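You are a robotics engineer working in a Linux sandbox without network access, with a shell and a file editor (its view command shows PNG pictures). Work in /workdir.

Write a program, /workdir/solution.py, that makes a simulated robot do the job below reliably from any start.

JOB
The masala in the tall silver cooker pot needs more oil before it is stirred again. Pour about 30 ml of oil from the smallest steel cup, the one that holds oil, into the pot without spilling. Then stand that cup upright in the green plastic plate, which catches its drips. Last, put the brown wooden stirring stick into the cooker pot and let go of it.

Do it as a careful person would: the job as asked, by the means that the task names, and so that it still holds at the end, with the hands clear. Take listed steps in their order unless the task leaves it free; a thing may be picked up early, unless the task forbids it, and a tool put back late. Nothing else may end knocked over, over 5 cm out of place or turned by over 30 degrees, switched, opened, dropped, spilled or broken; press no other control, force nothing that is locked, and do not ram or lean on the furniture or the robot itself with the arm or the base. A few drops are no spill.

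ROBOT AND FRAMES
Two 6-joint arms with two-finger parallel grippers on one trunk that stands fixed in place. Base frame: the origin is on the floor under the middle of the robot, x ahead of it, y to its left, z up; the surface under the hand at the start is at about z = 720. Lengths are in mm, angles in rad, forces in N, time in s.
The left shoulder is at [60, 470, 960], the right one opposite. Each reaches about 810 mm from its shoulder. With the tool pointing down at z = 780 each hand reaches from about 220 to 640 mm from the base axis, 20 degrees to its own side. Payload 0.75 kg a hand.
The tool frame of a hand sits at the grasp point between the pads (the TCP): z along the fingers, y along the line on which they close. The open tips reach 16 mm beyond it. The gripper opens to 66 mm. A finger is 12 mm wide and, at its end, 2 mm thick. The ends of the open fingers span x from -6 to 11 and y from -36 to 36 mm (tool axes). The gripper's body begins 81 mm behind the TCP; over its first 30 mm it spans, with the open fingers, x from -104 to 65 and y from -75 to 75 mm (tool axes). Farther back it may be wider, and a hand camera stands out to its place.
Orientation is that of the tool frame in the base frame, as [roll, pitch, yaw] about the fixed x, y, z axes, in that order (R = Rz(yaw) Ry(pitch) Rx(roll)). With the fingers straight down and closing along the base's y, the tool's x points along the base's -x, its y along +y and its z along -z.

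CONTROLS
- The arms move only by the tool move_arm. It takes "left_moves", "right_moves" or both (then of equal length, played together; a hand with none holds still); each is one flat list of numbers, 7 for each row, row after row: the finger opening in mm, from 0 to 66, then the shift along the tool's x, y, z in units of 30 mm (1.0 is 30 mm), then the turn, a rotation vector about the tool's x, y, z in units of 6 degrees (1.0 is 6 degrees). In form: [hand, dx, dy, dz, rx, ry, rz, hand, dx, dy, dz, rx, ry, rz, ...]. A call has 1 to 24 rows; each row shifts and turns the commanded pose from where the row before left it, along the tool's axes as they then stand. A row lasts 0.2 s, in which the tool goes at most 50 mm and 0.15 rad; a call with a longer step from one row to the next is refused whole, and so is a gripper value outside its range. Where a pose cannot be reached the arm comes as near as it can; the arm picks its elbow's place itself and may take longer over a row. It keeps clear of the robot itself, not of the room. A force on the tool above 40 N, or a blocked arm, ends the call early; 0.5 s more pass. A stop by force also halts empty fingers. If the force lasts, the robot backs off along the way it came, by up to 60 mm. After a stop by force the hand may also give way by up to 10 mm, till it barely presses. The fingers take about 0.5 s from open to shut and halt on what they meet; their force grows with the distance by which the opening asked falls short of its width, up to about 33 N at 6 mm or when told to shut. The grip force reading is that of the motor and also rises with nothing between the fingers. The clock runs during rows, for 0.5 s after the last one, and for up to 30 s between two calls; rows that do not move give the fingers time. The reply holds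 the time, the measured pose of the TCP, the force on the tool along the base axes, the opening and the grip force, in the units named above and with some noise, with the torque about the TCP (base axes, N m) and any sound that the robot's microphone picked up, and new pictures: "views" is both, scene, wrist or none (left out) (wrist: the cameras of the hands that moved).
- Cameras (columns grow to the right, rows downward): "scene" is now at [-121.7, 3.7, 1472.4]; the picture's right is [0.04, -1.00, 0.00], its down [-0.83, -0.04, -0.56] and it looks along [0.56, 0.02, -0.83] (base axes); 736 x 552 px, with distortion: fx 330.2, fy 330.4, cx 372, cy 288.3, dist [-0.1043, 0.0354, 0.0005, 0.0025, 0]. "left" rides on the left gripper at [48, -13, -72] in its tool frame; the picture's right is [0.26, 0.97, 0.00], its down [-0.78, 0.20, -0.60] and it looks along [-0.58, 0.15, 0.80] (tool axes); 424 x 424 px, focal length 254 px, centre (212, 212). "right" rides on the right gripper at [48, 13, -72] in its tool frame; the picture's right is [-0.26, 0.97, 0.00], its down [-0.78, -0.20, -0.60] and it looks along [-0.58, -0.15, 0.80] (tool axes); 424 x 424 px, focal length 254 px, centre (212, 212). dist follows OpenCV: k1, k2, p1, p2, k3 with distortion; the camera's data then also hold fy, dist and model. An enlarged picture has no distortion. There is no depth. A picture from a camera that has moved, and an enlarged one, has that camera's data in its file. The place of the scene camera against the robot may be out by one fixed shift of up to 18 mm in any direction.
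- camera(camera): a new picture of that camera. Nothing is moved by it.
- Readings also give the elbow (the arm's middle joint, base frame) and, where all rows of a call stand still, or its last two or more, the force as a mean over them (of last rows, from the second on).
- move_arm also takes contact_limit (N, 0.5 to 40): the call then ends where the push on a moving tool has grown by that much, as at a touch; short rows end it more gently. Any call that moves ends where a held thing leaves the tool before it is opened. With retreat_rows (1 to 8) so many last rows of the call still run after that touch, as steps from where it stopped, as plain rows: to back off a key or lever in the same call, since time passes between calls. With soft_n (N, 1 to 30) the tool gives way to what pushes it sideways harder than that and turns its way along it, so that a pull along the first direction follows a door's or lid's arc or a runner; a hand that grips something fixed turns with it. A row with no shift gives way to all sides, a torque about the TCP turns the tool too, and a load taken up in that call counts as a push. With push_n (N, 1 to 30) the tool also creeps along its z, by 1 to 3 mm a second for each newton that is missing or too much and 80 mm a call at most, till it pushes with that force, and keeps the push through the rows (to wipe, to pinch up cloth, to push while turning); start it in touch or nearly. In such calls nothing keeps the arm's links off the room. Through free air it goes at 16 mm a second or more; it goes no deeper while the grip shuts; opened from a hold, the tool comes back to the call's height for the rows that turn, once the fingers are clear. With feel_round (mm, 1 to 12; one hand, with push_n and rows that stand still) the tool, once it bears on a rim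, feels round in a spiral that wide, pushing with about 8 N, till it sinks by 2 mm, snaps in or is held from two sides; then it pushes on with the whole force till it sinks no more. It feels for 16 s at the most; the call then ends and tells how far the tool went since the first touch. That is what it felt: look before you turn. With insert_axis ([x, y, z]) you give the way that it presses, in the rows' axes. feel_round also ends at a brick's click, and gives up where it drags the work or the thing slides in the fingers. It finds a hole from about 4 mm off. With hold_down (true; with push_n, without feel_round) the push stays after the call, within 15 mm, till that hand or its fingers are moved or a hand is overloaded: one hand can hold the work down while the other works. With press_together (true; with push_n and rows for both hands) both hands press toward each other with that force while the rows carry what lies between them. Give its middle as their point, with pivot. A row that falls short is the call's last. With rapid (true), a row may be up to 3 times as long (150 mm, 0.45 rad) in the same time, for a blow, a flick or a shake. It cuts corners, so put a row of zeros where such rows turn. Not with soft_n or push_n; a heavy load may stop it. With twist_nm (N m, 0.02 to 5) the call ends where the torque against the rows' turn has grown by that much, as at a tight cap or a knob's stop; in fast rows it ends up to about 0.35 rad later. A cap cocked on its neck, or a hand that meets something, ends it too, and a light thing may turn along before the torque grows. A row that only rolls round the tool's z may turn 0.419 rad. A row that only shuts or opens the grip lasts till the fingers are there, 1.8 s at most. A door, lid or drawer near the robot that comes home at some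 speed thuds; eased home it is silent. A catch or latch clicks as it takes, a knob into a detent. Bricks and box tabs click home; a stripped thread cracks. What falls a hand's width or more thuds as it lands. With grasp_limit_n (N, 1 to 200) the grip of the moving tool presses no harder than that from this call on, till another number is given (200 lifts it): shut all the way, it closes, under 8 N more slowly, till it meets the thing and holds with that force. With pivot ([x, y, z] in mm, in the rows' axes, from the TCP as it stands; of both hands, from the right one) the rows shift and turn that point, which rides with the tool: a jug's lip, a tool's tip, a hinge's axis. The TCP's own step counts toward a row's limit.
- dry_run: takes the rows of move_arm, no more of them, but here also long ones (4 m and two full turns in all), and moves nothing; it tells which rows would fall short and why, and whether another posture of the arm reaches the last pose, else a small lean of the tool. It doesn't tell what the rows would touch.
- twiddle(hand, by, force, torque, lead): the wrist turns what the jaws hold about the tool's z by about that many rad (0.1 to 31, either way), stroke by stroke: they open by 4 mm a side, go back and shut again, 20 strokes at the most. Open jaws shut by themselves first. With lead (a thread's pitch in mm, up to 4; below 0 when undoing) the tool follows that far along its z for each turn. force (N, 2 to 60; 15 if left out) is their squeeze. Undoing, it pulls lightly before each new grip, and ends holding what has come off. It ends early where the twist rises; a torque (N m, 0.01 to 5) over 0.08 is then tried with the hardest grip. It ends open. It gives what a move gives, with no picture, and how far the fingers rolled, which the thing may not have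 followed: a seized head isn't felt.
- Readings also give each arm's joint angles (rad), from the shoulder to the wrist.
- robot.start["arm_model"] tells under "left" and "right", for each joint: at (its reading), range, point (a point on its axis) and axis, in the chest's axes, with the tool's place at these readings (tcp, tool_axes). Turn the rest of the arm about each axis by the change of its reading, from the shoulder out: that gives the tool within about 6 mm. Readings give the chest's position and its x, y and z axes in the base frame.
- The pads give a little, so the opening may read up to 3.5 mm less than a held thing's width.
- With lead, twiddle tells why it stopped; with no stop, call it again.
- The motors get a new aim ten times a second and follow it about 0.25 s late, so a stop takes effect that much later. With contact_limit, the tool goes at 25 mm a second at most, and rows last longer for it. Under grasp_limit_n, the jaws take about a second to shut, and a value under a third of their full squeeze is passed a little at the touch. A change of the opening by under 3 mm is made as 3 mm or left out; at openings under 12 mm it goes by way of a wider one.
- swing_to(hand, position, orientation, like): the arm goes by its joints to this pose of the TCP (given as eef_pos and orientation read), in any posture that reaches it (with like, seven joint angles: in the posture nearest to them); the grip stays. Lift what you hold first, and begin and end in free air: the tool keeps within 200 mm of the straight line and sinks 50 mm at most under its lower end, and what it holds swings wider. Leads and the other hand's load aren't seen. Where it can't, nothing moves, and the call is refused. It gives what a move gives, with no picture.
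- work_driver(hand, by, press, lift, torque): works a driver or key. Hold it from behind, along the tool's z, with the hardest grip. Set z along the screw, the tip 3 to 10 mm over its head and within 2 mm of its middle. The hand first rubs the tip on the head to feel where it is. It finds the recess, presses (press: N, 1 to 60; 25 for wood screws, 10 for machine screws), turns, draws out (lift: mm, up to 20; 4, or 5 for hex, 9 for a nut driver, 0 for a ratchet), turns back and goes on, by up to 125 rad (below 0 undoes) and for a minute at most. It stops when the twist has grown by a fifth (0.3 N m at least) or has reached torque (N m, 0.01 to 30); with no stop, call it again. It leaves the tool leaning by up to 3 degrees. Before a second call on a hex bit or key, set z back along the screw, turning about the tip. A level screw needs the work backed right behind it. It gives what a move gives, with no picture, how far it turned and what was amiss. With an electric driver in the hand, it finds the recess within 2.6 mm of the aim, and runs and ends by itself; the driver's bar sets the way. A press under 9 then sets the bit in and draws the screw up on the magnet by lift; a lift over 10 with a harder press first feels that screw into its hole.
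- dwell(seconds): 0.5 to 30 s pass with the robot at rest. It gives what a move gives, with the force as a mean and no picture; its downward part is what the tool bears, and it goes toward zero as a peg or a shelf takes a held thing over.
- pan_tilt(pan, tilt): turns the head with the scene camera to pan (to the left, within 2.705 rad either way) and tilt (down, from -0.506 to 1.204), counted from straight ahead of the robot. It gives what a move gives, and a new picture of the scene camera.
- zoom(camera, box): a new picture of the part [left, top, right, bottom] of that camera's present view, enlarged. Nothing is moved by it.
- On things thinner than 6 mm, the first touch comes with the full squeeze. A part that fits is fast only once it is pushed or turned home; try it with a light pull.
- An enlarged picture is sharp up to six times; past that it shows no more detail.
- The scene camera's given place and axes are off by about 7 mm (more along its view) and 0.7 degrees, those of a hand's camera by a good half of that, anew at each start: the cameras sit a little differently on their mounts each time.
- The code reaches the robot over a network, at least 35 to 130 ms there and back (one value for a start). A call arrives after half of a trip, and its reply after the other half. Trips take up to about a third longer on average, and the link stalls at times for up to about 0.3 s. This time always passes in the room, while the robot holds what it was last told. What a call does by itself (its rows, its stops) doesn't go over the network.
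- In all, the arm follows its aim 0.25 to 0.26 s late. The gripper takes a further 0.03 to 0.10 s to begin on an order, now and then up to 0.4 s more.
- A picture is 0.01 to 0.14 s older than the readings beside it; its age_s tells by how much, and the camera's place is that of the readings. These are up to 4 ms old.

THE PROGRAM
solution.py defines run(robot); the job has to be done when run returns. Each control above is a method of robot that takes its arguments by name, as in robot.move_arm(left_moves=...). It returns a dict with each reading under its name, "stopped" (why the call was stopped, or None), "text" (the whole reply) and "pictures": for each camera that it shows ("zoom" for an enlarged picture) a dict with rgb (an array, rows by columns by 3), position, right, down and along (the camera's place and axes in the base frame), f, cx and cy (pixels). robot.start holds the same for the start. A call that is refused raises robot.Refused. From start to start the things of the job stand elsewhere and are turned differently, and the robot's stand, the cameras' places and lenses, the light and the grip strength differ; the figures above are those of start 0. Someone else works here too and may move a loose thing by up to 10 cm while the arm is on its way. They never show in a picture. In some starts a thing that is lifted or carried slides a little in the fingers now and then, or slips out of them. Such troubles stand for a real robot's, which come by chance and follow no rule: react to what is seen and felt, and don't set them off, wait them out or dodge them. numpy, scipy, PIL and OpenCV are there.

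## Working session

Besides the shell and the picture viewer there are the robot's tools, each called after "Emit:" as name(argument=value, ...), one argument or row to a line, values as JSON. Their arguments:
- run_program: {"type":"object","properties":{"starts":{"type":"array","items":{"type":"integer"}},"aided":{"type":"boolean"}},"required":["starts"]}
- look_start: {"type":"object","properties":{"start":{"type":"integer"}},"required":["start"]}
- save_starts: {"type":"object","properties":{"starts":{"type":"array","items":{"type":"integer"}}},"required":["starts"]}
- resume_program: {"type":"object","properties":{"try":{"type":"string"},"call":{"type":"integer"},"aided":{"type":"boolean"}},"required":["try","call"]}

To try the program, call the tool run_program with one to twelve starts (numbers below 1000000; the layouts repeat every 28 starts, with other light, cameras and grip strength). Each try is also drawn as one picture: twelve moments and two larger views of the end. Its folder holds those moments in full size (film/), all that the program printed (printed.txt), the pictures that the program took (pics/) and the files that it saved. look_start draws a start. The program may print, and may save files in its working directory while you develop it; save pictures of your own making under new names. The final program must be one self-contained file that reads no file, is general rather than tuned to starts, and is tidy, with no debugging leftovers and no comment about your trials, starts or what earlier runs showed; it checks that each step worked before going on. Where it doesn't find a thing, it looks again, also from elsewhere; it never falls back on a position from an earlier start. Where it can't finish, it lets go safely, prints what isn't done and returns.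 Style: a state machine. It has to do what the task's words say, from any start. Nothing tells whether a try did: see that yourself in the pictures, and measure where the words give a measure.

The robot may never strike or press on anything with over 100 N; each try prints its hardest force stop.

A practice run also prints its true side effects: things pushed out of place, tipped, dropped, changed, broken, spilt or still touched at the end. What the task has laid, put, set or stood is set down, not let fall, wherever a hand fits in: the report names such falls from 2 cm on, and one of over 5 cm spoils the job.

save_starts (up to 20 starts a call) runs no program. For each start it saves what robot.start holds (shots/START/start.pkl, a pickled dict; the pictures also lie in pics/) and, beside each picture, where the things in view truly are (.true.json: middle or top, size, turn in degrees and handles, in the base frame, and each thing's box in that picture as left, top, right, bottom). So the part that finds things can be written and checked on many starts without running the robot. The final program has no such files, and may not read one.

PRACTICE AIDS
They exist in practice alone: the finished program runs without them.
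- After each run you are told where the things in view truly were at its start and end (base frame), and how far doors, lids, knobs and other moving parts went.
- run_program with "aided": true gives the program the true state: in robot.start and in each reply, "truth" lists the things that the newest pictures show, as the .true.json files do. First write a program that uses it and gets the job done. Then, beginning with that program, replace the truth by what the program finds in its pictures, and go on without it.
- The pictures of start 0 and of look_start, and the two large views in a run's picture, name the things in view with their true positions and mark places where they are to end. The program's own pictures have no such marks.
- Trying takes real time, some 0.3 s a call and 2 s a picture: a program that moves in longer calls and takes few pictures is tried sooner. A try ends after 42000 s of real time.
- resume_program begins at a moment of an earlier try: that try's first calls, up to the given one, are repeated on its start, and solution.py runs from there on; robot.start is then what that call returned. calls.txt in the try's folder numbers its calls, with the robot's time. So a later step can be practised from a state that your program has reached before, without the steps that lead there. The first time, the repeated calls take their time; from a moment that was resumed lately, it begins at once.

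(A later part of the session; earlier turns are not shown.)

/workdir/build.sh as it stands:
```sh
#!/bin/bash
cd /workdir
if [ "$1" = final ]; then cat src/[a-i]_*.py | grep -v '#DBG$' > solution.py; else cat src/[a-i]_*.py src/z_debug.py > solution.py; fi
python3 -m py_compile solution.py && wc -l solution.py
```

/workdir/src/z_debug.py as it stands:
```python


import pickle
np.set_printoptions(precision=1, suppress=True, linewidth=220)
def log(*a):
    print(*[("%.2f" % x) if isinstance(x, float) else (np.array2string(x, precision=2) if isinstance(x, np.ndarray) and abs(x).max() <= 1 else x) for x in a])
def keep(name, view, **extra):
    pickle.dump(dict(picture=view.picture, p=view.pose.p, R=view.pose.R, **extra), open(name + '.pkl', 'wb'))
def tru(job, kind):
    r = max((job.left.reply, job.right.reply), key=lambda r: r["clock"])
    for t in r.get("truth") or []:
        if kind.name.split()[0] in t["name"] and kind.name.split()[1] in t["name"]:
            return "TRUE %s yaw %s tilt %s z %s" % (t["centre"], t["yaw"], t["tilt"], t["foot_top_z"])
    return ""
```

```bash
cd /workdir; grep -v recognise runs/010_start0/printed.txt | cut -c1-230 | head -110
```

```text
left mount share 0.94 [-0.   1.5 -1.9]
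right mount share 0.83 [-0.3 -2.8  3.4]
===== SURVEY 0.00
locate cooker pot [442.2 -11.8 720. ] TRUE [430.0, 0.0, 788.0] yaw -90.0 tilt 0 z [720.0, 855.0]
locate green plate [ 342.4 -293.7  720. ] TRUE [327.0, -276.0, 729.0] yaw 90.0 tilt 0 z [720.0, 739.0]
===== TAKE_CUP 6.30
locate oil cup [ 497.5 -354.2  720. ] TRUE [477.0, -335.0, 751.0] yaw -169.0 tilt 0 z [720.0, 782.0]
plan reach the cup's place ease 0.99 cost 0.00
standing cup [ 481.2 -325.4  725.1] [0.98 0.66 1.  ] TRUE [477.0, -335.0, 751.0] yaw -169.0 tilt 0 z [720.0, 782.0]
standing cup [ 489.1 -355.6  719.7] [0.9  0.9  0.71] TRUE [477.0, -335.0, 751.0] yaw -169.0 tilt 0 z [720.0, 782.0]
stage (40, 85) miss [0.1 8.6 1.3] lean [-5.7 -2.1  0. ] [-4.0, 0.7, 4.3]
standing cup [ 490.1 -353.2  719.9] [0.89 0.99 0.7 ] TRUE [477.0, -335.0, 751.0] yaw -169.0 tilt 0 z [720.0, 782.0]
stage (35, 55) miss [0.7 3.2 1.4] lean [-5.2 -2.2  0. ] [-2.4, -1.1, -0.4]
standing cup [ 490.2 -352.   720.3] [0.82 0.99 0.7 ] TRUE [477.0, -335.0, 751.0] yaw -169.0 tilt 0 z [720.0, 782.0]
stage (35, 55) miss [0.2 2.5 0.9] lean [-5.3 -2.3  0. ] [-7.6, 1.4, 0.0]
standing cup [ 490.2 -352.5  720.3] [0.89 0.99 0.71] TRUE [477.0, -335.0, 751.0] yaw -169.0 tilt 0 z [720.0, 782.0]
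stage (35, 55) miss [0.1 3.8 0.2] lean [-5.3 -2.2  0. ] [10.1, 1.4, -9.0]
standing cup [ 489.9 -352.6  719.7] [0.84 0.96 1.  ] TRUE [479.0, -335.0, 751.0] yaw -171.0 tilt 0 z [720.0, 782.0]
stage (17, 25) miss [2.7 5.4 2.3] lean [-5.1 -2.4  0. ] [2.9, 1.7, -3.5]
standing cup [ 489.8 -351.8  720.1] [0.94 0.83 1.  ] TRUE [479.0, -335.0, 751.0] yaw -171.0 tilt 0 z [720.0, 782.0]
stage (17, 25) miss [0.8 3.6 1.1] lean [-5.1 -2.4  0. ] [8.8, 0.6, -9.7]
standing cup [ 489.9 -351.9  720.1] [0.92 0.91 1.  ] TRUE [479.0, -335.0, 751.0] yaw -171.0 tilt 0 z [720.0, 782.0]
stage (17, 25) miss [2.1 3.7 1.2] lean [-5.1 -2.4  0. ] [-1.2, 1.3, -8.4]
standing cup [ 491.2 -350.3  719.9] [0.8  0.92 1.  ] TRUE [482.0, -334.0, 751.0] yaw -175.0 tilt 0 z [720.0, 782.0]
stage (0, 0) miss [2.9 2.7 1. ] lean [-4.8 -2.6  0. ] [4.3, 0.9, 4.4]
standing cup [ 490.8 -349.6  720.1] [0.88 1.   1.  ] TRUE [482.0, -334.0, 751.0] yaw -175.0 tilt 0 z [720.0, 782.0]
stage (0, 0) miss [0.1 2.3 1.1] lean [-4.8 -2.6  0. ] [6.0, 1.0, 0.9]
standing cup [ 491.2 -349.7  720.1] [0.81 1.   1.  ] TRUE [482.0, -334.0, 751.0] yaw -175.0 tilt 0 z [720.0, 782.0]
stage (0, 0) miss [1.4 3.7 1.9] lean [-4.8 -2.6  0. ] [-1.1, 0.3, 1.1]
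closed 51.40
held cup [0.83 0.89 1.  ] moved 3.84 0.05 open 51.40 [ 1.4 -0.1  2.1] [-0.66 -0.24 -0.01]
held cup [0.81 0.89 1.  ] moved 0.06 0.06 open 51.40 [ 1.4 -0.1  2.1] [-0.62 -0.21 -0.01]
held cup [0.73 0.9  1.  ] moved 0.19 0.22 open 51.40 [ 1.2 -0.1  2.1] [-0.71 -0.02 -0.01]
===== POUR 60.00
locate cooker pot [445.  -11.7 720. ] TRUE [430.0, 0.0, 788.0] yaw -90.0 tilt 0 z [720.0, 855.0]
plan pour into the pot ease 1.00 cost 0.00
held cup [0.8  0.83 1.  ] moved 0.55 0.73 open 51.40 [ 1.6 -0.6  2.1] [-1.3 -0.6 -0. ]
locate cooker pot [444.9 -11.8 720. ] TRUE [430.0, 0.0, 788.0] yaw -90.0 tilt 0 z [720.0, 855.0]
over cooker pot offset [4.5 3.9 0. ] True 15.75
plan pour into the pot ease 1.00 cost 0.00
held cup [0.6  0.82 1.  ] moved 0.33 0.45 open 51.40 [ 1.6 -0.4  2.1] [-1.   -0.54 -0.01]
locate cooker pot [444.9 -11.8 720. ] TRUE [430.0, 0.0, 788.0] yaw -90.0 tilt 0 z [720.0, 855.0]
over cooker pot offset [3.  3.4 0. ] True 1.47
held cup [0.66 0.82 1.  ] moved 0.37 0.50 open 51.40 [ 1.6 -0.4  2.1] [-1.  -0.6 -0. ]
gauge 50.22 1.00 4.24 TRUE [431.0, -12.0, 905.0] yaw -149.0 tilt 3 z [872.0, 939.0] [440.1 -18.3 876.7]
held cup [0.43 1.   0.46] moved 0.61 0.66 open 51.40 [ 1.2 -0.7  2.2] [-1.3 -0.  -0. ]
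held cup [0.44 0.9  0.11] moved 0.23 0.34 open 51.40 [ 1.6 -0.   2.1] [-0.51 -0.54 -0.01]
tipped TRUE [431.0, -14.0, 890.0] yaw -65.0 tilt 60 z [840.0, 939.0] [469.3  -8.3 878.8]
held cup [0.73 0.84 1.  ] moved 0.16 0.28 open 51.40 [ 1.6 -0.1  2.1] [-0.56 -0.49 -0.01]
gauge 35.18 1.00 0.59 TRUE [430.0, -14.0, 905.0] yaw -148.0 tilt 1 z [873.0, 937.0] [438.4 -19.4 877.3]
PASS 0 tilt 63.39 reached 59.87 error -0.18 left 35.18 poured 15.04
locate cooker pot [444.4 -11.6 720. ] TRUE [430.0, 0.0, 788.0] yaw -90.0 tilt 0 z [720.0, 855.0]
held cup [0.47 1.   0.09] moved 0.25 0.39 open 51.40 [1.4 0.1 2.1] [-0.28 -0.23 -0.01]
held cup [0.49 0.79 0.17] moved 0.37 0.64 open 51.10 [1.5 0.2 2.2] [-0.09 -0.51 -0.01]
tipped TRUE [429.0, -10.0, 902.0] yaw -60.0 tilt 68 z [854.0, 951.0] [470.1  -2.4 895.7]
held cup [0.79 0.84 1.  ] moved 0.18 0.27 open 51.10 [ 1.6 -0.1  2.1] [-0.59 -0.49 -0.01]
gauge 21.55 1.00 0.77 TRUE [429.0, -13.0, 905.0] yaw -149.0 tilt 1 z [873.0, 937.0] [437.5 -19.3 877.1]
PASS 1 tilt 68.17 reached 67.52 error -0.19 left 21.55 poured 28.67
===== PLACE_CUP 118.60
locate green plate [ 342.6 -293.8  720. ] TRUE [327.0, -276.0, 729.0] yaw 90.0 tilt 0 z [720.0, 739.0]
plan reach the cup's place ease 0.96 cost 0.00
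held cup [0.74 1.   1.  ] moved 0.26 0.33 open 51.10 [1.6 0.  2.1] [-0.48 -0.51 -0.01]
locate green plate [ 342.5 -293.7  720. ] TRUE [327.0, -276.0, 729.0] yaw 90.0 tilt 0 z [720.0, 739.0]
over green plate offset [-1.7  8.   0. ] True 6.66
held cup [0.77 0.91 1.  ] moved 0.22 0.29 open 51.10 [1.6 0.  2.1] [-0.43 -0.42 -0.01]
gauge 21.55 1.00 3.57 TRUE [333.0, -283.0, 825.0] yaw -157.0 tilt 4 z [791.0, 859.0] [ 344.1 -291.4  794.6]
touch [ 333.  -293.3  761.3] 13.60 [-1.0, 0.1, 6.9]
touch [ 333.1 -295.1  748.5] 12.80 [-6.4, -0.3, 8.7]
STOPPED stopped in row 5 (right hand): the force on the tool changed by as much as was asked; the commanded pose now lies on the row's line, as far along as the tool got [2.9, 0.9, -6.8] [ 337.9 -293.1  745.3]
touch [ 337.9 -293.1  745.3] 3.20 [2.9, 0.9, -6.8]
STOPPED stopped in row 4 (right hand): the force on the tool changed by as much as was asked; the commanded pose now lies on the row's line, as far along as the tool got [-2.0, 1.7, 0.8] [ 338.2 -293.8  745.5]
touch [ 338.2 -293.8  745.5] -0.20 [-2.0, 1.7, 0.8]
set down [ 342.9 -285.5  721.7] 0.80 TRUE [326.0, -271.0, 755.0] yaw -156.0 tilt 0 z [724.0, 787.0]
===== CHECK_CUP 142.80
locate oil cup [ 344.  -290.2  720. ] TRUE [326.0, -271.0, 755.0] yaw -156.0 tilt 0 z [724.0, 786.0]
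locate green plate [ 342.5 -293.7  720. ] TRUE [327.0, -276.0, 729.0] yaw 90.0 tilt 0 z [720.0, 739.0]
===== TAKE_STICK 149.60
locate cooker pot [445.  -11.7 720. ] TRUE [430.0, 0.0, 788.0] yaw -90.0 tilt 0 z [720.0, 855.0]
locate stirring stick [517.9 207.5 724.5] TRUE [504.0, 217.0, 724.0] yaw 2.0 tilt 0 z [720.0, 729.0]
plan take the stick ease 0.61 cost 0.36
lying stick [575.6 223.4 718.6] 1.04 pitch -0.08 1.00 TRUE [504.0, 217.0, 724.0] yaw 2.0 tilt 0 z [720.0, 729.0]
lying stick [574.3 220.2 719.8] 0.71 pitch 0.24 1.00 TRUE [504.0, 217.0, 724.0] yaw 2.0 tilt 0 z [720.0, 729.0]
lying stick [575.2 219.5 719.1] 0.71 pitch 0.27 1.00 TRUE [504.0, 217.0, 724.0] yaw 2.0 tilt 0 z [720.0, 729.0]
STOPPED stopped in row 6 (left hand): the force on the tool changed by as much as was asked; the commanded pose now lies on the row's line, as far along as the tool got [7.5, -3.4, -1.1] [575.2 221.4 736.9]
touch [575.2 221.4 736.9] 12.30 [7.5, -3.4, -1.1]
STOPPED stopped in row 2 (left hand): the force on the tool changed by as much as was asked; the commanded pose now lies on the row's line, as far along as the tool got [-10.9, 4.4, 0.7] [574.5 221.5 738. ]
touch [574.5 221.5 738. ] -1.10 [-10.9, 4.4, 0.7]
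lying stick [574.9 218.9 719.6] 0.71 pitch 0.21 1.00 TRUE [504.0, 217.0, 724.0] yaw 2.0 tilt 0 z [720.0, 729.0]
touched; miss [ 2.4 -2.7 -4.9] [574.1 221.6 737.8] grip (68, np.float64(-0.10471975511965978), np.float64(0.0), 1)
closed 16.30
held stick 1.02 [64.6 -0.5  4. ] pitch in hand 4.61 world [508.  220.6 720.2] 0.58 16.30 TRUE [504.0, 220.0, 726.0] yaw 3.0 tilt 2 z [720.0, 731.0]
held stick 1.00 [65.  -0.3  3.4] pitch in hand 4.74 world [497.  223.4 808.3] -0.93 16.30 TRUE [493.0, 222.0, 813.0] yaw 3.0 tilt 2 z [807.0, 820.0]
===== PLACE_STICK 185.20
locate cooker pot [445.  -11.7 720. ] TRUE [430.0, 0.0, 788.0] yaw -90.0 tilt 0 z [720.0, 855.0]
pot [426.4   1.8 723.3] [0.3  0.2  0.51 0.24] lean [-1.3  1.9  0. ] TRUE [430.0, 0.0, 788.0] yaw -90.0 tilt 0 z [720.0, 855.0]
held stick 0.90 [65.1 -0.   3. ] pitch in hand 5.23 world [ 327.1  131.6 1016.7] -10.11 16.30 TRUE [325.0, 135.0, 1020.0] yaw -62.0 tilt 9 z [1000.0, 1039.0]
plan lay the stick into the pot ease 0.93 cost 0.00
locate cooker pot [445.  -11.8 720. ] TRUE [430.0, 0.0, 788.0] yaw -90.0 tilt 0 z [720.0, 855.0]
held stick 0.94 [65.9  0.1  2.5] pitch in hand 5.11 world [424.3   2.6 953.4] 40.25 16.30 TRUE [425.0, 8.0, 954.0] yaw -50.0 tilt 42 z [884.0, 1024.0]
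entry (40, 0, 155) [461.5  60.9 757.5] 54.56 [0.06 0.08 0.04 0.  ] [13.4, -19.1, 2.1]
held stick 0.98 [64.5  0.   2.9] pitch in hand 6.70 world [425.5   2.7 878.1] 38.50 16.30 TRUE [428.0, 9.0, 877.0] yaw -51.0 tilt 42 z [807.0, 947.0]
entry (40, 0, 80) [425.   -2.7 719.7] 0.74 [0.17 0.1  0.19 0.  ] [0.0, -0.3, 5.3]
held stick 0.94 [65.2  0.   3. ] pitch in hand 5.39 world [425.1   0.7 820.9] 38.12 16.30 TRUE [428.0, 8.0, 822.0] yaw -50.0 tilt 40 z [754.0, 890.0]
entry (37, 0, 30) [430.1  -4.7 718.5] 1.28 [0.1  0.11 0.23 0.01] [-3.6, 3.4, 3.4]
held stick 0.92 [66.1  0.1  2.5] pitch in hand 4.24 world [425.5   3.5 788.7] 35.96 16.30 TRUE [428.0, 10.0, 790.0] yaw -50.0 tilt 37 z [727.0, 854.0]
entry (35, 0, 0) [410.5   3.4 723. ] 4.20 [0.01 0.   0.1  0.09] [-12.7, 15.4, 1.6]
release TRUE [430.0, 10.0, 788.0] yaw -50.0 tilt 36 z [725.0, 850.0] TRUE [430.0, 0.0, 788.0] yaw -90.0 tilt 0 z [720.0, 855.0] [-12.0, 15.9, 1.8]
===== CHECK_STICK 205.60
locate cooker pot [442.3 -12.4 720. ] TRUE [430.0, 0.0, 788.0] yaw -90.0 tilt 0 z [720.0, 855.0]
pot [426.3   1.7 723.7] [0.41 0.36 0.76 0.42] lean [-1.4  1.9  0. ] TRUE [430.0, 0.0, 788.0] yaw -90.0 tilt 0 z [720.0, 855.0]
```

View /workdir/runs/010_start0/film.png

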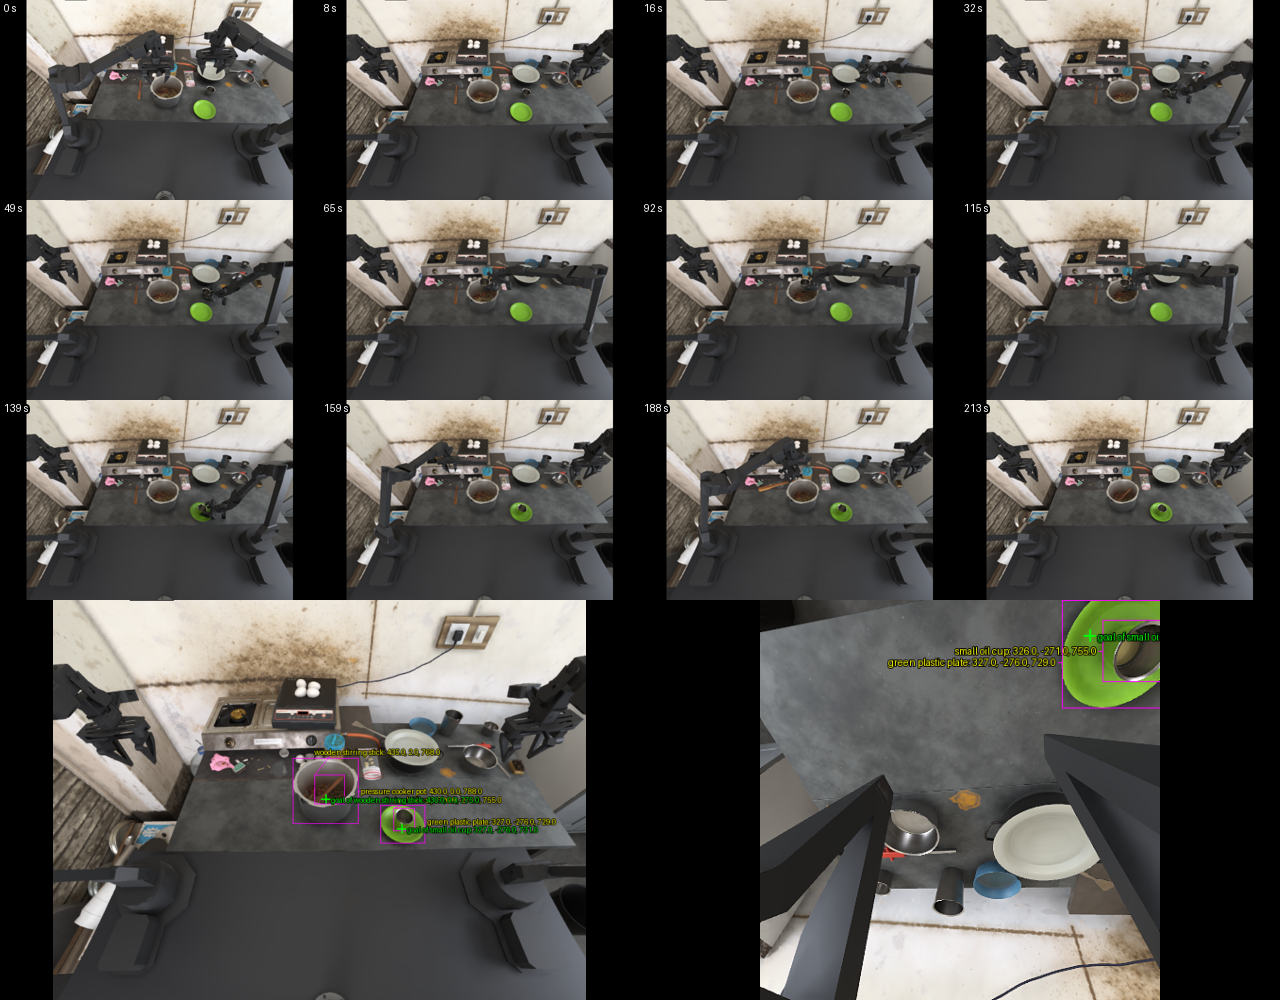

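```bash
cd /workdir; cat >> src/z_debug.py <<'EOF'

_TRACK = {}
_LOG = []
def _track(robot):
    class Spy:
        Refused = robot.Refused
        start = robot.start
        def __getattr__(self, name): return getattr(robot, name)
        def move_arm(self, **kw):
            r = robot.move_arm(**kw)
            for side in ("left", "right"):
                if side + "_moves" in kw:
                    _LOG.append(dict(side=side, rows=np.reshape(kw[side + "_moves"], (-1, 7)), opts={k: v for k, v in kw.items() if "moves" not in k},
                                     r={k: v for k, v in r.items() if k not in ("pictures", "text")}))
            return r
    return Spy()
_run = run
def run(robot):
    try:
        _run(_track(robot))
    finally:
        pickle.dump(dict(start={k: v for k, v in robot.start.items() if k != "pictures"}, log=_LOG), open("moves.pkl", "wb"))
EOF
./build.sh
```

```text
1452 solution.py
```

Emit:
run_program(
  starts=[4,20,22],
  aided=true,
)

```text
start 4: the program ran to its end; ended at 252 s after 184 calls; force stops 0; side effects: none; picture: runs/011_start4/film.png
truly, at the start (base frame, mm): small oil cup middle [526.0, -281.0, 751.0], turned -5.0 degrees; pressure cooker pot middle [423.0, 109.0, 788.0], turned -98.0 degrees; green plastic plate middle [382.0, -319.0, 729.0], turned -79.0 degrees; wooden stirring stick middle [458.0, 508.0, 724.0], turned 120.0 degrees
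truly, at the end (base frame, mm): small oil cup middle [381.0, -317.0, 755.0], turned 5.0 degrees; pressure cooker pot middle [423.0, 109.0, 788.0], turned -98.0 degrees; green plastic plate middle [386.0, -318.0, 729.0], turned -78.0 degrees; wooden stirring stick middle [437.0, 103.0, 779.0], turned 63.0 degrees
truly, parts that move: black gas knob turns from 0 (shut) to 160 (open) degrees: 0 at the start, 0 to 0 on the way, 0 at the end; power key slides from 0 (shut) to 2 (open) mm: -0 at the start, -0 to -0 on the way, -0 at the end; matchbox tray slides from 0 (shut) to 36 (open) mm: 0 at the start, 0 to 0 on the way, 0 at the end; brass gas spindle turns from 0 (shut) to 160 (open) degrees: 0 at the start, 0 to 0 on the way, 0 at the end
2] 0.16 [0.48 0.51 0.92 0.2 ]
locate cooker pot [414.8 114.  720. ] TRUE [423.0, 109.0, 788.0] yaw -98.0 tilt 0 z [720.0, 855.0]
===== PLACE_STICK 213.00
cooker pot recognise [404.9 111.7 731.2] 0.16 [0.48 0.51 0.92 0.21]
locate cooker pot [414.8 114.  720. ] TRUE [423.0, 109.0, 788.0] yaw -98.0 tilt 0 z [720.0, 855.0]
cooker pot recognise [398.6  96.4 722.7] 3.91 [0.26 0.29 0.34 0.16]
pot [414.9 109.8 723.5] [0.26 0.29 0.34 0.14] lean [ 2.5 -3.1  0. ] TRUE [423.0, 109.0, 788.0] yaw -98.0 tilt 0 z [720.0, 855.0]
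held stick 0.46 [181.  -30.6 -22.3] pitch in hand -38.71 world [418.2  73.5 914.9] 42.79 15.80 TRUE [361.0, 148.0, 978.0] yaw 128.0 tilt 35 z [917.0, 1039.0]
plan lay the stick into the pot ease 1.00 cost 0.00
cooker pot recognise [404.9 111.8 731.1] 0.13 [0.41 0.52 0.89 0.22]
locate cooker pot [414.8 114.  720. ] TRUE [423.0, 109.0, 788.0] yaw -98.0 tilt 0 z [720.0, 855.0]
held stick 0.81 [183.8 -66.1  63.4] pitch in hand -73.92 world [423.2 149.2 893.7] 64.95 15.80 TRUE [367.0, 188.0, 1019.0] yaw 122.0 tilt 40 z [956.0, 1081.0]
entry (40, 0, 155) [403.9  97.8 728.9] 7.06 [0.22 0.26 0.33 0.17] [9.5, -13.2, 5.9]
held stick 0.47 [150.3 -46.5  46.5] pitch in hand -66.52 world [397.1 127.7 912.9] 43.12 15.80 TRUE [369.0, 181.0, 989.0] yaw 64.0 tilt 79 z [901.0, 1076.0]
entry (40, 0, 80) [435.6 114.  721.8] 3.05 [0.23 0.22 0.39 0.1 ] [8.3, -10.4, 2.8]
held stick 0.43 [ 93.4 -69.7  80.3] pitch in hand -70.25 world [361.1 129.  834.8] 33.10 15.80 TRUE [365.0, 152.0, 895.0] yaw 77.0 tilt 87 z [807.0, 984.0]
entry (37, 0, 30) [431.1 109.5 734.2] 8.42 [0.16 0.13 0.08 0.14] [1.4, 0.2, 5.8]
held stick 0.31 [ 71.8 -79.9  90.7] pitch in hand -73.25 world [395.  114.2 794.8] 34.48 15.80 TRUE [418.0, 126.0, 851.0] yaw 71.0 tilt 86 z [760.0, 941.0]
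entry (35, 0, 0) [424.7 132.9 734.1] 8.89 [0.11 0.08 0.08 0.04] [-8.3, 6.2, 0.7]
release TRUE [439.0, 120.0, 844.0] yaw 67.0 tilt 86 z [753.0, 935.0] TRUE [423.0, 109.0, 788.0] yaw -98.0 tilt 0 z [720.0, 855.0] [-10.2, 6.0, 1.4]
===== CHECK_STICK 242.10
cooker pot recognise [404.8 111.7 731.2] 0.17 [0.46 0.51 0.92 0.21]
locate cooker pot [414.8 114.  720. ] TRUE [423.0, 109.0, 788.0] yaw -98.0 tilt 0 z [720.0, 855.0]
cooker pot recognise [415.3 106.9 725.5] 0.52 [0.4  0.48 0.83 0.34]
pot [416.1 109.7 725. ] [0.4  0.48 0.83 0.34] lean [ 3.  -3.2  0. ] TRUE [423.0, 109.0, 788.0] yaw -98.0 tilt 0 z [720.0, 855.0]
stick in pot 0.28393677 [22.9 -1.4 63.9] 30.80 0.40
Poured about 29.2 ml of oil into the pot.
The job is done.

start 20: the program ran to its end; ended at 397 s after 280 calls; force stops 0; side effects: wooden stirring stick was let fall 2 cm into its place; picture: runs/011_start20/film.png
truly, at the start (base frame, mm): small oil cup middle [530.0, -293.0, 751.0], turned -95.0 degrees; pressure cooker pot middle [394.0, -2.0, 788.0], turned 2.0 degrees; green plastic plate middle [384.0, -342.0, 729.0], turned 80.0 degrees; wooden stirring stick middle [431.0, 164.0, 724.0], turned -172.0 degrees
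truly, at the end (base frame, mm): small oil cup middle [383.0, -342.0, 755.0], turned -91.0 degrees; pressure cooker pot middle [393.0, -2.0, 788.0], turned 2.0 degrees; green plastic plate middle [384.0, -342.0, 729.0], turned 80.0 degrees; wooden stirring stick middle [394.0, -1.0, 771.0], turned -55.0 degrees
truly, parts that move: black gas knob turns from 0 (shut) to 160 (open) degrees: 0 at the start, 0 to 0 on the way, 0 at the end; power key slides from 0 (shut) to 2 (open) mm: -0 at the start, -0 to -0 on the way, -0 at the end; matchbox tray slides from 0 (shut) to 36 (open) mm: 0 at the start, 0 to 0 on the way, 0 at the end; plus key slides from 0 (shut) to 2 (open) mm: -0 at the start, -0 to -0 on the way, -0 at the end
recognise [464.1 -19.6 730.7] -40.97 0.53
stick recognise [ 507.3 -143.6  678.3] 126.75 1.00
locate stirring stick [469.  -99.  724.5] TRUE [394.0, -1.0, 771.0] yaw -55.0 tilt 23 z [727.0, 815.0]
===== SHIFT_STICK 326.40
plan shift the stick ease 0.24 cost 1.59
stick recognise [405.9 -19.5 770.3] -55.38 0.62
SHIFT_STICK: the stick is not where it was
===== RECOVER 332.10
===== SURVEY 332.10
cooker pot recognise [386.6   1.7 734.9] 0.66 [0.47 0.46 0.97 0.29]
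locate cooker pot [399.    0.2 720. ] TRUE [393.0, -2.0, 788.0] yaw 2.0 tilt 0 z [720.0, 855.0]
===== TAKE_STICK 336.90
cooker pot recognise [386.4   1.7 735.1] 0.65 [0.47 0.46 0.97 0.29]
locate cooker pot [399.    0.2 720. ] TRUE [393.0, -2.0, 788.0] yaw 2.0 tilt 0 z [720.0, 855.0]
stick recognise [531.3 -24.6 632.9] -42.62 0.74
stick recognise [538.9 -93.  722.9] 137.39 0.37
stick recognise [461.3 -24.5 726.5] -42.25 0.53
stick recognise [457.9 -37.3 736.8] -43.64 0.47
stick recognise [467.  -18.4 725.7] -41.01 0.55
stick recognise [ 505.6 -141.7  678.9] 126.55 1.00
locate stirring stick [468.1 -97.9 724.5] TRUE [394.0, -1.0, 771.0] yaw -55.0 tilt 23 z [727.0, 815.0]
===== SHIFT_STICK 357.10
plan shift the stick ease 0.24 cost 1.59
stick recognise [403.  -15.3 778.4] -55.26 0.62
SHIFT_STICK: the stick is not where it was
===== RECOVER 361.80
===== SURVEY 361.80
cooker pot recognise [386.5   1.8 735. ] 0.65 [0.49 0.46 0.97 0.3 ]
locate cooker pot [399.    0.3 720. ] TRUE [393.0, -2.0, 788.0] yaw 2.0 tilt 0 z [720.0, 855.0]
===== TAKE_STICK 366.40
cooker pot recognise [386.4   1.8 735.1] 0.66 [0.49 0.46 0.97 0.29]
locate cooker pot [399.    0.3 720. ] TRUE [393.0, -2.0, 788.0] yaw 2.0 tilt 0 z [720.0, 855.0]
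stick recognise [535.3 -24.7 628.1] -42.61 0.65
stick recognise [540.4 -93.4 722. ] 137.58 0.35
stick recognise [457.6 -23.7 730.3] -42.32 0.54
stick recognise [457.9 -37.7 737.2] -43.61 0.49
stick recognise [ 507.6 -143.9  677.1] 126.58 0.99
locate stirring stick [468.4 -98.4 724.5] TRUE [394.0, -1.0, 771.0] yaw -55.0 tilt 23 z [727.0, 815.0]
===== SHIFT_STICK 386.50
plan shift the stick ease 0.24 cost 1.59
stick recognise [403.6 -16.2 776.1] -55.34 0.62
SHIFT_STICK: the stick is not where it was
===== RECOVER 391.10
===== SURVEY 391.10
cooker pot recognise [386.7   1.8 734.8] 0.65 [0.48 0.46 0.96 0.29]
locate cooker pot [399.    0.3 720. ] TRUE [393.0, -2.0, 788.0] yaw 2.0 tilt 0 z [720.0, 855.0]
===== GIVE_UP 395.90
Poured about 29.5 ml of oil into the pot.
Not done: the stick is not in the pot.

start 22: the program ran to its end; ended at 324 s after 248 calls; force stops 0; side effects: none; picture: runs/011_start22/film.png
truly, at the start (base frame, mm): small oil cup middle [473.0, -157.0, 751.0], turned -179.0 degrees; pressure cooker pot middle [362.0, 148.0, 788.0], turned 118.0 degrees; green plastic plate middle [299.0, -122.0, 729.0], turned -175.0 degrees; wooden stirring stick middle [487.0, 548.0, 724.0], turned 113.0 degrees; blue jar lid middle [648.0, 11.0, 838.0], turned -90.0 degrees; matchbox middle [622.0, 428.0, 727.0], turned -42.0 degrees
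truly, at the end (base frame, mm): small oil cup middle [292.0, -127.0, 755.0], turned -159.0 degrees; pressure cooker pot middle [362.0, 148.0, 788.0], turned 118.0 degrees; green plastic plate middle [299.0, -122.0, 729.0], turned -175.0 degrees; wooden stirring stick middle [530.0, 524.0, 724.0], turned 104.0 degrees
truly, parts that move: black gas knob turns from 0 (shut) to 160 (open) degrees: 0 at the start, 0 to 0 on the way, 0 at the end; minus key slides from 0 (shut) to 2 (open) mm: -0 at the start, -0 to -0 on the way, -0 at the end; matchbox tray slides from 0 (shut) to 36 (open) mm: 0 at the start, 0 to 0 on the way, 0 at the end; brass gas spindle turns from 0 (shut) to 160 (open) degrees: 0 at the start, 0 to 0 on the way, 0 at the end
41]
locate cooker pot [338.5 137.2 720. ] TRUE [362.0, 148.0, 788.0] yaw 118.0 tilt 0 z [720.0, 855.0]
===== PLACE_STICK 279.90
cooker pot recognise [337.8 137.9 718.6] 0.75 [0.49 0.47 0.96 0.41]
locate cooker pot [338.5 137.3 720. ] TRUE [362.0, 148.0, 788.0] yaw 118.0 tilt 0 z [720.0, 855.0]
cooker pot recognise [374.2 152.8 729.1] 4.67 [0.22 0.17 0.28 0.18]
cooker pot recognise [426.9 163.9 745.4] 7.94 [0.13 0.17 0.16 0.02]
PLACE_STICK: the pot is not under the hand
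===== RECOVER 284.80
===== SURVEY 288.60
cooker pot recognise [337.8 137.9 718.6] 0.75 [0.48 0.47 0.96 0.41]
locate cooker pot [338.5 137.2 720. ] TRUE [362.0, 148.0, 788.0] yaw 118.0 tilt 0 z [720.0, 855.0]
===== PLACE_STICK 288.60
cooker pot recognise [337.8 137.9 718.6] 0.75 [0.48 0.47 0.96 0.41]
locate cooker pot [338.5 137.2 720. ] TRUE [362.0, 148.0, 788.0] yaw 118.0 tilt 0 z [720.0, 855.0]
cooker pot recognise [379.5 151.9 726. ] 5.21 [0.19 0.16 0.3  0.2 ]
cooker pot recognise [426.3 161.7 744.8] 6.63 [0.14 0.19 0.12 0.04]
PLACE_STICK: the pot is not under the hand
===== RECOVER 293.30
===== SURVEY 297.00
cooker pot recognise [337.8 137.9 718.6] 0.76 [0.48 0.47 0.96 0.41]
locate cooker pot [338.5 137.2 720. ] TRUE [362.0, 148.0, 788.0] yaw 118.0 tilt 0 z [720.0, 855.0]
===== PLACE_STICK 297.00
cooker pot recognise [337.8 138.  718.6] 0.75 [0.48 0.47 0.96 0.41]
locate cooker pot [338.5 137.3 720. ] TRUE [362.0, 148.0, 788.0] yaw 118.0 tilt 0 z [720.0, 855.0]
cooker pot recognise [380.2 150.  726. ] 4.83 [0.2  0.16 0.31 0.2 ]
cooker pot recognise [239.5  63.4 692.8] 4.03 [0.14 0.08 0.08 0.04]
PLACE_STICK: the pot is not under the hand
===== RECOVER 301.90
===== SURVEY 305.80
cooker pot recognise [337.8 137.9 718.6] 0.75 [0.49 0.47 0.94 0.41]
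locate cooker pot [338.5 137.2 720. ] TRUE [362.0, 148.0, 788.0] yaw 118.0 tilt 0 z [720.0, 855.0]
===== GIVE_UP 305.80
touch [510.6 586.4 753.3] 11.70 [4.9, 1.9, 4.7]
STOPPED stopped in row 6 (left hand): the force on the tool changed by as much as was asked; the commanded pose now lies on the row's line, as far along as the tool got [2.1, 1.9, -1.0] [507.3 587.3 739.3]
touch [507.3 587.3 739.3] 14.00 [2.1, 1.9, -1.0]
STOPPED stopped in row 2 (left hand): the force on the tool changed by as much as was asked; the commanded pose now lies on the row's line, as far along as the tool got [-0.8, 0.1, 0.0] [505.6 586.3 739.7]
touch [505.6 586.3 739.7] -0.40 [-0.8, 0.1, 0.0]
Poured about 29.6 ml of oil into the pot.
Not done: the stick is not in the pot.
```

```bash
cd /workdir; for s in 4 20 22; do echo "#### $s"; grep -v recognise runs/011_start$s/printed.txt | grep -E "PASS|stage|set down|over |TAKE_CUP|POUR|PLACE_CUP|gauge" | cut -c1-170; sed -n '/== TAKE_STICK/,$p' runs/011_start$s/printed.txt | grep -v -E "recognise|locate cooker|STOPPED" | cut -c1-200 | head -$((s==20?46:16)); done
```

```text
#### 4
===== TAKE_CUP 6.40
stage (40, 85) miss [5.2 3.9 3.4] lean [-2.6 -0.4  0. ] [-10.3, -1.0, 5.2]
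stage (35, 55) miss [0.3 1.6 1.7] lean [-2.8 -0.   0. ] [4.6, -0.2, 0.1]
stage (17, 25) miss [1.2 0.  0.1] lean [-2.9  0.1  0. ] [-9.2, -3.2, 6.7]
stage (0, 0) miss [0.82 0.64 0.73] lean [-2.6  0.3  0. ] [-10.1, -3.3, 7.5]
===== POUR 37.80
over cooker pot offset [-6.  -3.6  0. ] True 19.98
over cooker pot offset [-5.9 -2.8  0. ] True 0.82
gauge 49.34 1.00 4.58 TRUE [400.0, 96.0, 924.0] yaw 28.0 tilt 4 z [889.0, 959.0] [401.2  98.6 877.6]
gauge 33.92 0.99 0.58 TRUE [405.0, 96.0, 922.0] yaw 28.0 tilt 1 z [890.0, 954.0] [406.   96.4 875.9]
PASS 0 tilt 63.88 reached 60.35 error -0.02 left 33.92 poured 15.43
gauge 20.13 0.97 0.58 TRUE [404.0, 98.0, 926.0] yaw 28.0 tilt 1 z [894.0, 959.0] [404.8  98.4 880.3]
PASS 1 tilt 68.73 reached 68.49 error -0.26 left 20.13 poured 29.21
===== PLACE_CUP 96.30
over green plate offset [13.7  3.9  0. ] True 20.67
over green plate offset [16.5  3.5  0. ] True 2.81
gauge 20.54 0.97 5.66 TRUE [376.0, -322.0, 828.0] yaw 3.0 tilt 4 z [793.0, 862.0] [ 384.1 -309.9  794.1]
set down [ 391.  -304.3  723. ] 1.05 TRUE [380.0, -317.0, 756.0] yaw 5.0 tilt 1 z [724.0, 788.0]
===== TAKE_STICK 130.90
locate stirring stick [453.  510.8 724.5] TRUE [458.0, 508.0, 724.0] yaw 120.0 tilt 0 z [720.0, 729.0]
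plan take the stick ease 1.00 cost 0.16
lying stick [435.3 561.6 716.1] 121.74 pitch -6.19 1.00 TRUE [458.0, 508.0, 724.0] yaw 120.0 tilt 0 z [720.0, 729.0]
lying stick [435.3 561.6 716.1] 121.74 pitch 0.00 0.00 TRUE [397.0, 469.0, 724.0] yaw 120.0 tilt 0 z [720.0, 729.0]
TAKE_STICK: the stick is not seen lying where it was
===== RECOVER 145.90
===== SURVEY 148.00
===== TAKE_STICK 152.70
locate stirring stick [392.  472.8 724.5] TRUE [397.0, 469.0, 724.0] yaw 120.0 tilt 0 z [720.0, 729.0]
plan take the stick ease 1.00 cost 0.16
lying stick [374.8 522.1 713.5] 122.01 pitch -6.57 1.00 TRUE [397.0, 469.0, 724.0] yaw 120.0 tilt 0 z [720.0, 729.0]
lying stick [369.7 528.5 720.9] 123.21 pitch -3.35 1.00 TRUE [397.0, 469.0, 724.0] yaw 120.0 tilt 0 z [720.0, 729.0]
lying stick [369.9 530.2 720.3] 123.29 pitch -3.23 1.00 TRUE [397.0, 469.0, 724.0] yaw 120.0 tilt 0 z [720.0, 729.0]
touch [375.6 531.  741.6] 10.00 [0.5, 0.5, 6.5]
touch [374.  530.4 738.2] 3.40 [-6.3, -3.0, 0.5]
#### 20
===== TAKE_CUP 6.50
stage (40, 85) miss [7.7 3.8 5.2] lean [2.9 1.5 0. ] [4.0, -0.9, 2.9]
stage (35, 55) miss [5.3 0.3 3. ] lean [2.8 1.5 0. ] [-10.8, -2.3, 5.8]
stage (35, 55) miss [1.5 0.7 1. ] lean [2.9 1.5 0. ] [5.6, 0.1, 1.6]
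stage (17, 25) miss [2.6 2.  1.6] lean [2.5 1.6 0. ] [-9.2, -2.6, 8.0]
stage (17, 25) miss [2.  0.1 2.1] lean [2.5 1.6 0. ] [-6.2, -2.9, 2.1]
stage (0, 0) miss [0.9 1.3 1.9] lean [2.5 1.6 0. ] [0.5, -1.7, 4.6]
===== POUR 42.60
over cooker pot offset [-33.8   9.    0. ] True 15.64
over cooker pot offset [-33.3   9.    0. ] True 0.43
gauge 50.88 1.00 2.40 TRUE [370.0, -11.0, 927.0] yaw -56.0 tilt 3 z [894.0, 960.0] [356.6  -4.  878.9]
gauge 32.66 1.00 0.54 TRUE [370.0, -13.0, 921.0] yaw -56.0 tilt 1 z [889.0, 953.0] [356.9  -7.1 873.6]
PASS 0 tilt 63.02 reached 60.77 error 0.22 left 32.66 poured 18.22
gauge 21.34 1.00 0.33 TRUE [371.0, -12.0, 925.0] yaw -56.0 tilt 1 z [893.0, 957.0] [358.3  -5.4 877.4]
PASS 1 tilt 67.75 reached 67.61 error -0.16 left 21.34 poured 29.53
===== PLACE_CUP 100.70
over green plate offset [-15.3  18.4   0. ] True 20.33
over green plate offset [-15.2  20.4   0. ] True 2.08
gauge 21.89 0.99 3.31 TRUE [381.0, -340.0, 832.0] yaw -90.0 tilt 3 z [798.0, 866.0] [ 372.6 -318.6  794.2]
set down [ 374.5 -314.4  720.7] 0.40 TRUE [383.0, -342.0, 756.0] yaw -91.0 tilt 1 z [724.0, 788.0]
===== TAKE_STICK 132.70
locate stirring stick [437.1 168.3 724.5] TRUE [431.0, 164.0, 724.0] yaw -172.0 tilt 0 z [720.0, 729.0]
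===== SHIFT_STICK 132.70
plan shift the stick ease 1.00 cost 0.16
lying stick [498.5 174.3 722.7] -173.11 pitch 0.60 1.00 TRUE [431.0, 164.0, 724.0] yaw -172.0 tilt 0 z [720.0, 729.0]
lying stick [500.1 173.6 722.7] -173.06 pitch 1.75 1.00 TRUE [431.0, 164.0, 724.0] yaw -172.0 tilt 0 z [720.0, 729.0]
lying stick [501.  173.3 722.6] -172.90 pitch 2.96 1.00 TRUE [431.0, 164.0, 724.0] yaw -172.0 tilt 0 z [720.0, 729.0]
touch [504.8 173.3 741.6] 11.30 [-15.1, 9.7, 6.2]
touch [507.6 171.5 737. ] 4.60 [7.3, -5.0, 2.2]
touch [507.6 171.7 738.7] -1.70 [-14.4, 8.9, 1.6]
lying stick [503.3 173.4 722.2] -172.49 pitch 5.32 1.00 TRUE [431.0, 164.0, 724.0] yaw -172.0 tilt 0 z [720.0, 729.0]
touched; miss [ 0.8 -2.3 -4.2] [507.4 171.6 739. ] grip (-70, np.float64(0.0), np.float64(0.0), 0)
closed 22.80
held stick 0.94 [-69.5   0.3   3.8] pitch in hand -7.51 world [435.6 162.8 730.9] 7.11 22.80 TRUE [431.0, 162.0, 725.0] yaw -173.0 tilt 1 z [720.0, 730.0]
touch [511.2 260.2 743.5] 1.80 [10.0, -5.2, -2.5]
===== SURVEY 167.80
===== TAKE_STICK 172.50
locate stirring stick [441.2 257.6 724.5] TRUE [435.0, 252.0, 724.0] yaw -174.0 tilt 0 z [720.0, 729.0]
plan take the stick ease 1.00 cost 0.15
lying stick [361.5 245.4 719.3] -174.18 pitch -0.09 1.00 TRUE [435.0, 252.0, 724.0] yaw -174.0 tilt 0 z [720.0, 729.0]
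lying stick [360.9 243.5 718.2] -174.22 pitch 0.11 1.00 TRUE [435.0, 252.0, 724.0] yaw -174.0 tilt 0 z [720.0, 729.0]
lying stick [361.  243.7 719.2] -174.27 pitch 0.17 1.00 TRUE [435.0, 252.0, 724.0] yaw -174.0 tilt 0 z [720.0, 729.0]
touch [358.4 243.7 742.1] 5.80 [4.0, -1.7, 5.6]
touch [357.2 243.5 736.6] 5.50 [0.0, -0.2, 2.2]
touch [357.1 243.6 736.6] 0.00 [-2.4, 1.5, -0.3]
lying stick [360.8 243.2 719.3] -174.25 pitch 0.19 1.00 TRUE [435.0, 252.0, 724.0] yaw -174.0 tilt 0 z [720.0, 729.0]
touched; miss [-3.1  1.5 -4.8] [354.6 244.1 736.7] grip (68, np.float64(0.0), np.float64(0.0), 1)
closed 15.80
held stick 0.98 [70.1 -0.8  5.3] pitch in hand 0.75 world [427.7 250.5 719.5] -0.86 15.80 TRUE [435.0, 253.0, 725.0] yaw -174.0 tilt 0 z [720.0, 729.0]
held stick 1.00 [71.2 -0.6  4.2] pitch in hand 0.75 world [425.1 254.3 813.8] 0.28 15.80 TRUE [431.0, 256.0, 817.0] yaw -174.0 tilt 1 z [811.0, 823.0]
===== PLACE_STICK 208.70
pot [391.1   2.6 728.3] [0.3  0.36 0.49 0.23] lean [-0.35 -0.91  0.  ] TRUE [394.0, -2.0, 788.0] yaw 2.0 tilt 0 z [720.0, 855.0]
held stick 0.92 [73.  -0.1  3.1] pitch in hand -0.46 world [ 288.6  157.8 1025. ] -2.41 15.80 TRUE [287.0, 157.0, 1025.0] yaw -66.0 tilt 3 z [1017.0, 1034.0]
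plan lay the stick into the pot ease 0.97 cost 0.00
held stick 0.90 [72.6 -0.   3.2] pitch in hand 0.55 world [388.1   3.3 959.6] 38.44 15.80 TRUE [385.0, 5.0, 957.0] yaw -54.0 tilt 39 z [890.0, 1025.0]
entry (40, 0, 155) [395.4  -0.1 723.8] 0.45 [0.07 0.13 0.1  0.  ] [-6.7, 8.8, 1.0]
held stick 0.95 [72.9 -0.   3. ] pitch in hand 0.23 world [391.3   2.1 882.7] 40.50 15.80 TRUE [389.0, 4.0, 881.0] yaw -54.0 tilt 41 z [811.0, 951.0]
entry (40, 0, 80) [393.5  -1.1 723.8] 7.98 [0.13 0.09 0.19 0.  ] [-4.8, 7.6, -4.5]
held stick 0.97 [73.   0.1  2.7] pitch in hand 0.29 world [391.5   2.  831.7] 37.20 15.80 TRUE [390.0, 5.0, 830.0] yaw -54.0 tilt 38 z [764.0, 896.0]
entry (37, 0, 30) [396.4  -1.1 723. ] 1.75 [0.08 0.16 0.19 0.06] [-8.3, 13.6, 1.2]
held stick 0.93 [72.7 -0.1  3.5] pitch in hand -0.87 world [390.3   0.3 793.3] 35.99 15.80 TRUE [388.0, 5.0, 794.0] yaw -54.0 tilt 36 z [731.0, 856.0]
entry (35, 0, 0) [397.4  -6.2 722. ] 2.02 [0.06 0.04 0.12 0.23] [-12.0, 13.6, 2.8]
release TRUE [388.0, 6.0, 794.0] yaw -54.0 tilt 35 z [732.0, 855.0] TRUE [394.0, -2.0, 788.0] yaw 2.0 tilt 0 z [720.0, 855.0] [-5.3, 10.1, 0.9]
===== CHECK_STICK 232.90
pot [391.3   2.6 728.4] [0.39 0.46 0.78 0.56] lean [-0.32 -0.96  0.  ] TRUE [394.0, -2.0, 788.0] yaw 2.0 tilt 0 z [720.0, 855.0]
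stick in pot 0.27690473 [-41.6  68.9  99.5] 73.46 0.33
#### 22
===== TAKE_CUP 5.80
stage (40, 85) miss [3.7 0.5 4. ] lean [-0.9 -1.4  0. ] [-9.6, -5.4, 3.0]
stage (35, 55) miss [2.9 2.6 4.6] lean [-0.9 -1.3  0. ] [10.6, 2.5, -5.0]
stage (35, 55) miss [0.3 2.9 1.1] lean [-0.9 -1.3  0. ] [-0.3, -1.8, -8.9]
stage (35, 55) miss [1. 2. 0.] lean [-0.9 -1.4  0. ] [-1.3, -0.7, -9.1]
stage (17, 25) miss [5.1 6.5 3.9] lean [-0.9 -1.3  0. ] [0.0, 1.9, 0.0]
stage (17, 25) miss [0.6 2.7 1.3] lean [-0.8 -1.4  0. ] [1.5, 1.4, 4.3]
stage (17, 25) miss [0.6 3.3 2.3] lean [-0.7 -1.4  0. ] [4.2, 2.7, -7.3]
stage (0, 0) miss [0.9 4.  1.6] lean [-0.8 -1.3  0. ] [-4.4, -1.9, 5.2]
stage (0, 0) miss [2.5 4.4 3.5] lean [-0.8 -1.3  0. ] [-4.6, -2.2, 0.8]
stage (0, 0) miss [1.  2.5 0.7] lean [-0.8 -1.3  0. ] [9.2, 4.3, -4.9]
===== POUR 65.60
over cooker pot offset [15.7  9.1  0. ] True 5.93
gauge 49.34 0.93 2.96 TRUE [353.0, 132.0, 919.0] yaw -165.0 tilt 4 z [886.0, 953.0] [351.9 131.  875.6]
gauge 31.61 0.87 1.31 TRUE [352.0, 133.0, 920.0] yaw -165.0 tilt 1 z [889.0, 952.0] [351.7 130.7 877. ]
PASS 0 tilt 63.88 reached 61.71 error -0.17 left 31.61 poured 17.73
gauge 19.73 0.75 0.96 TRUE [351.0, 133.0, 921.0] yaw -165.0 tilt 1 z [889.0, 953.0] [350.8 131.2 877.3]
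PASS 1 tilt 68.73 reached 68.97 error -0.49 left 19.73 poured 29.61
===== PLACE_CUP 120.50
over green plate offset [16.3  6.6  0. ] True 2.67
gauge 19.73 0.82 3.38 TRUE [297.0, -121.0, 829.0] yaw -166.0 tilt 2 z [797.0, 862.0] [ 291.9 -117.5  793.7]
set down [ 293.3 -121.   729.5] 0.04 TRUE [294.0, -126.0, 762.0] yaw -165.0 tilt 1 z [730.0, 794.0]
===== TAKE_STICK 149.70
locate stirring stick [458.7 530.9 724.5] TRUE [487.0, 548.0, 724.0] yaw 113.0 tilt 0 z [720.0, 729.0]
plan take the stick ease 0.89 cost 0.04
lying stick [448.7 620.4 716.9] 106.86 pitch 4.46 1.00 TRUE [487.0, 548.0, 724.0] yaw 113.0 tilt 0 z [720.0, 729.0]
lying stick [513.2 570.4 702.7] 95.96 pitch 1.27 0.90 TRUE [534.0, 524.0, 724.0] yaw 105.0 tilt 0 z [720.0, 729.0]
TAKE_STICK: the stick is not seen lying where it was
===== RECOVER 165.90
===== SURVEY 168.30
===== TAKE_STICK 173.50
locate stirring stick [504.5 507.4 724.5] TRUE [534.0, 524.0, 724.0] yaw 105.0 tilt 0 z [720.0, 729.0]
plan take the stick ease 0.89 cost 0.04
lying stick [507.9 600.4 717.2] 99.23 pitch 4.80 1.00 TRUE [534.0, 524.0, 724.0] yaw 105.0 tilt 0 z [720.0, 729.0]
lying stick [507.3 588.6 713.6] 98.17 pitch 3.30 1.00 TRUE [534.0, 524.0, 724.0] yaw 105.0 tilt 0 z [720.0, 729.0]
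lying stick [510.2 585.5 714. ] 97.72 pitch 2.65 1.00 TRUE [534.0, 524.0, 724.0] yaw 105.0 tilt 0 z [720.0, 729.0]
touch [509.4 586.1 737. ] 7.70 [-1.9, -0.8, -2.4]
touch [509.5 586.1 737.1] -0.10 [0.7, 0.5, -0.2]
```

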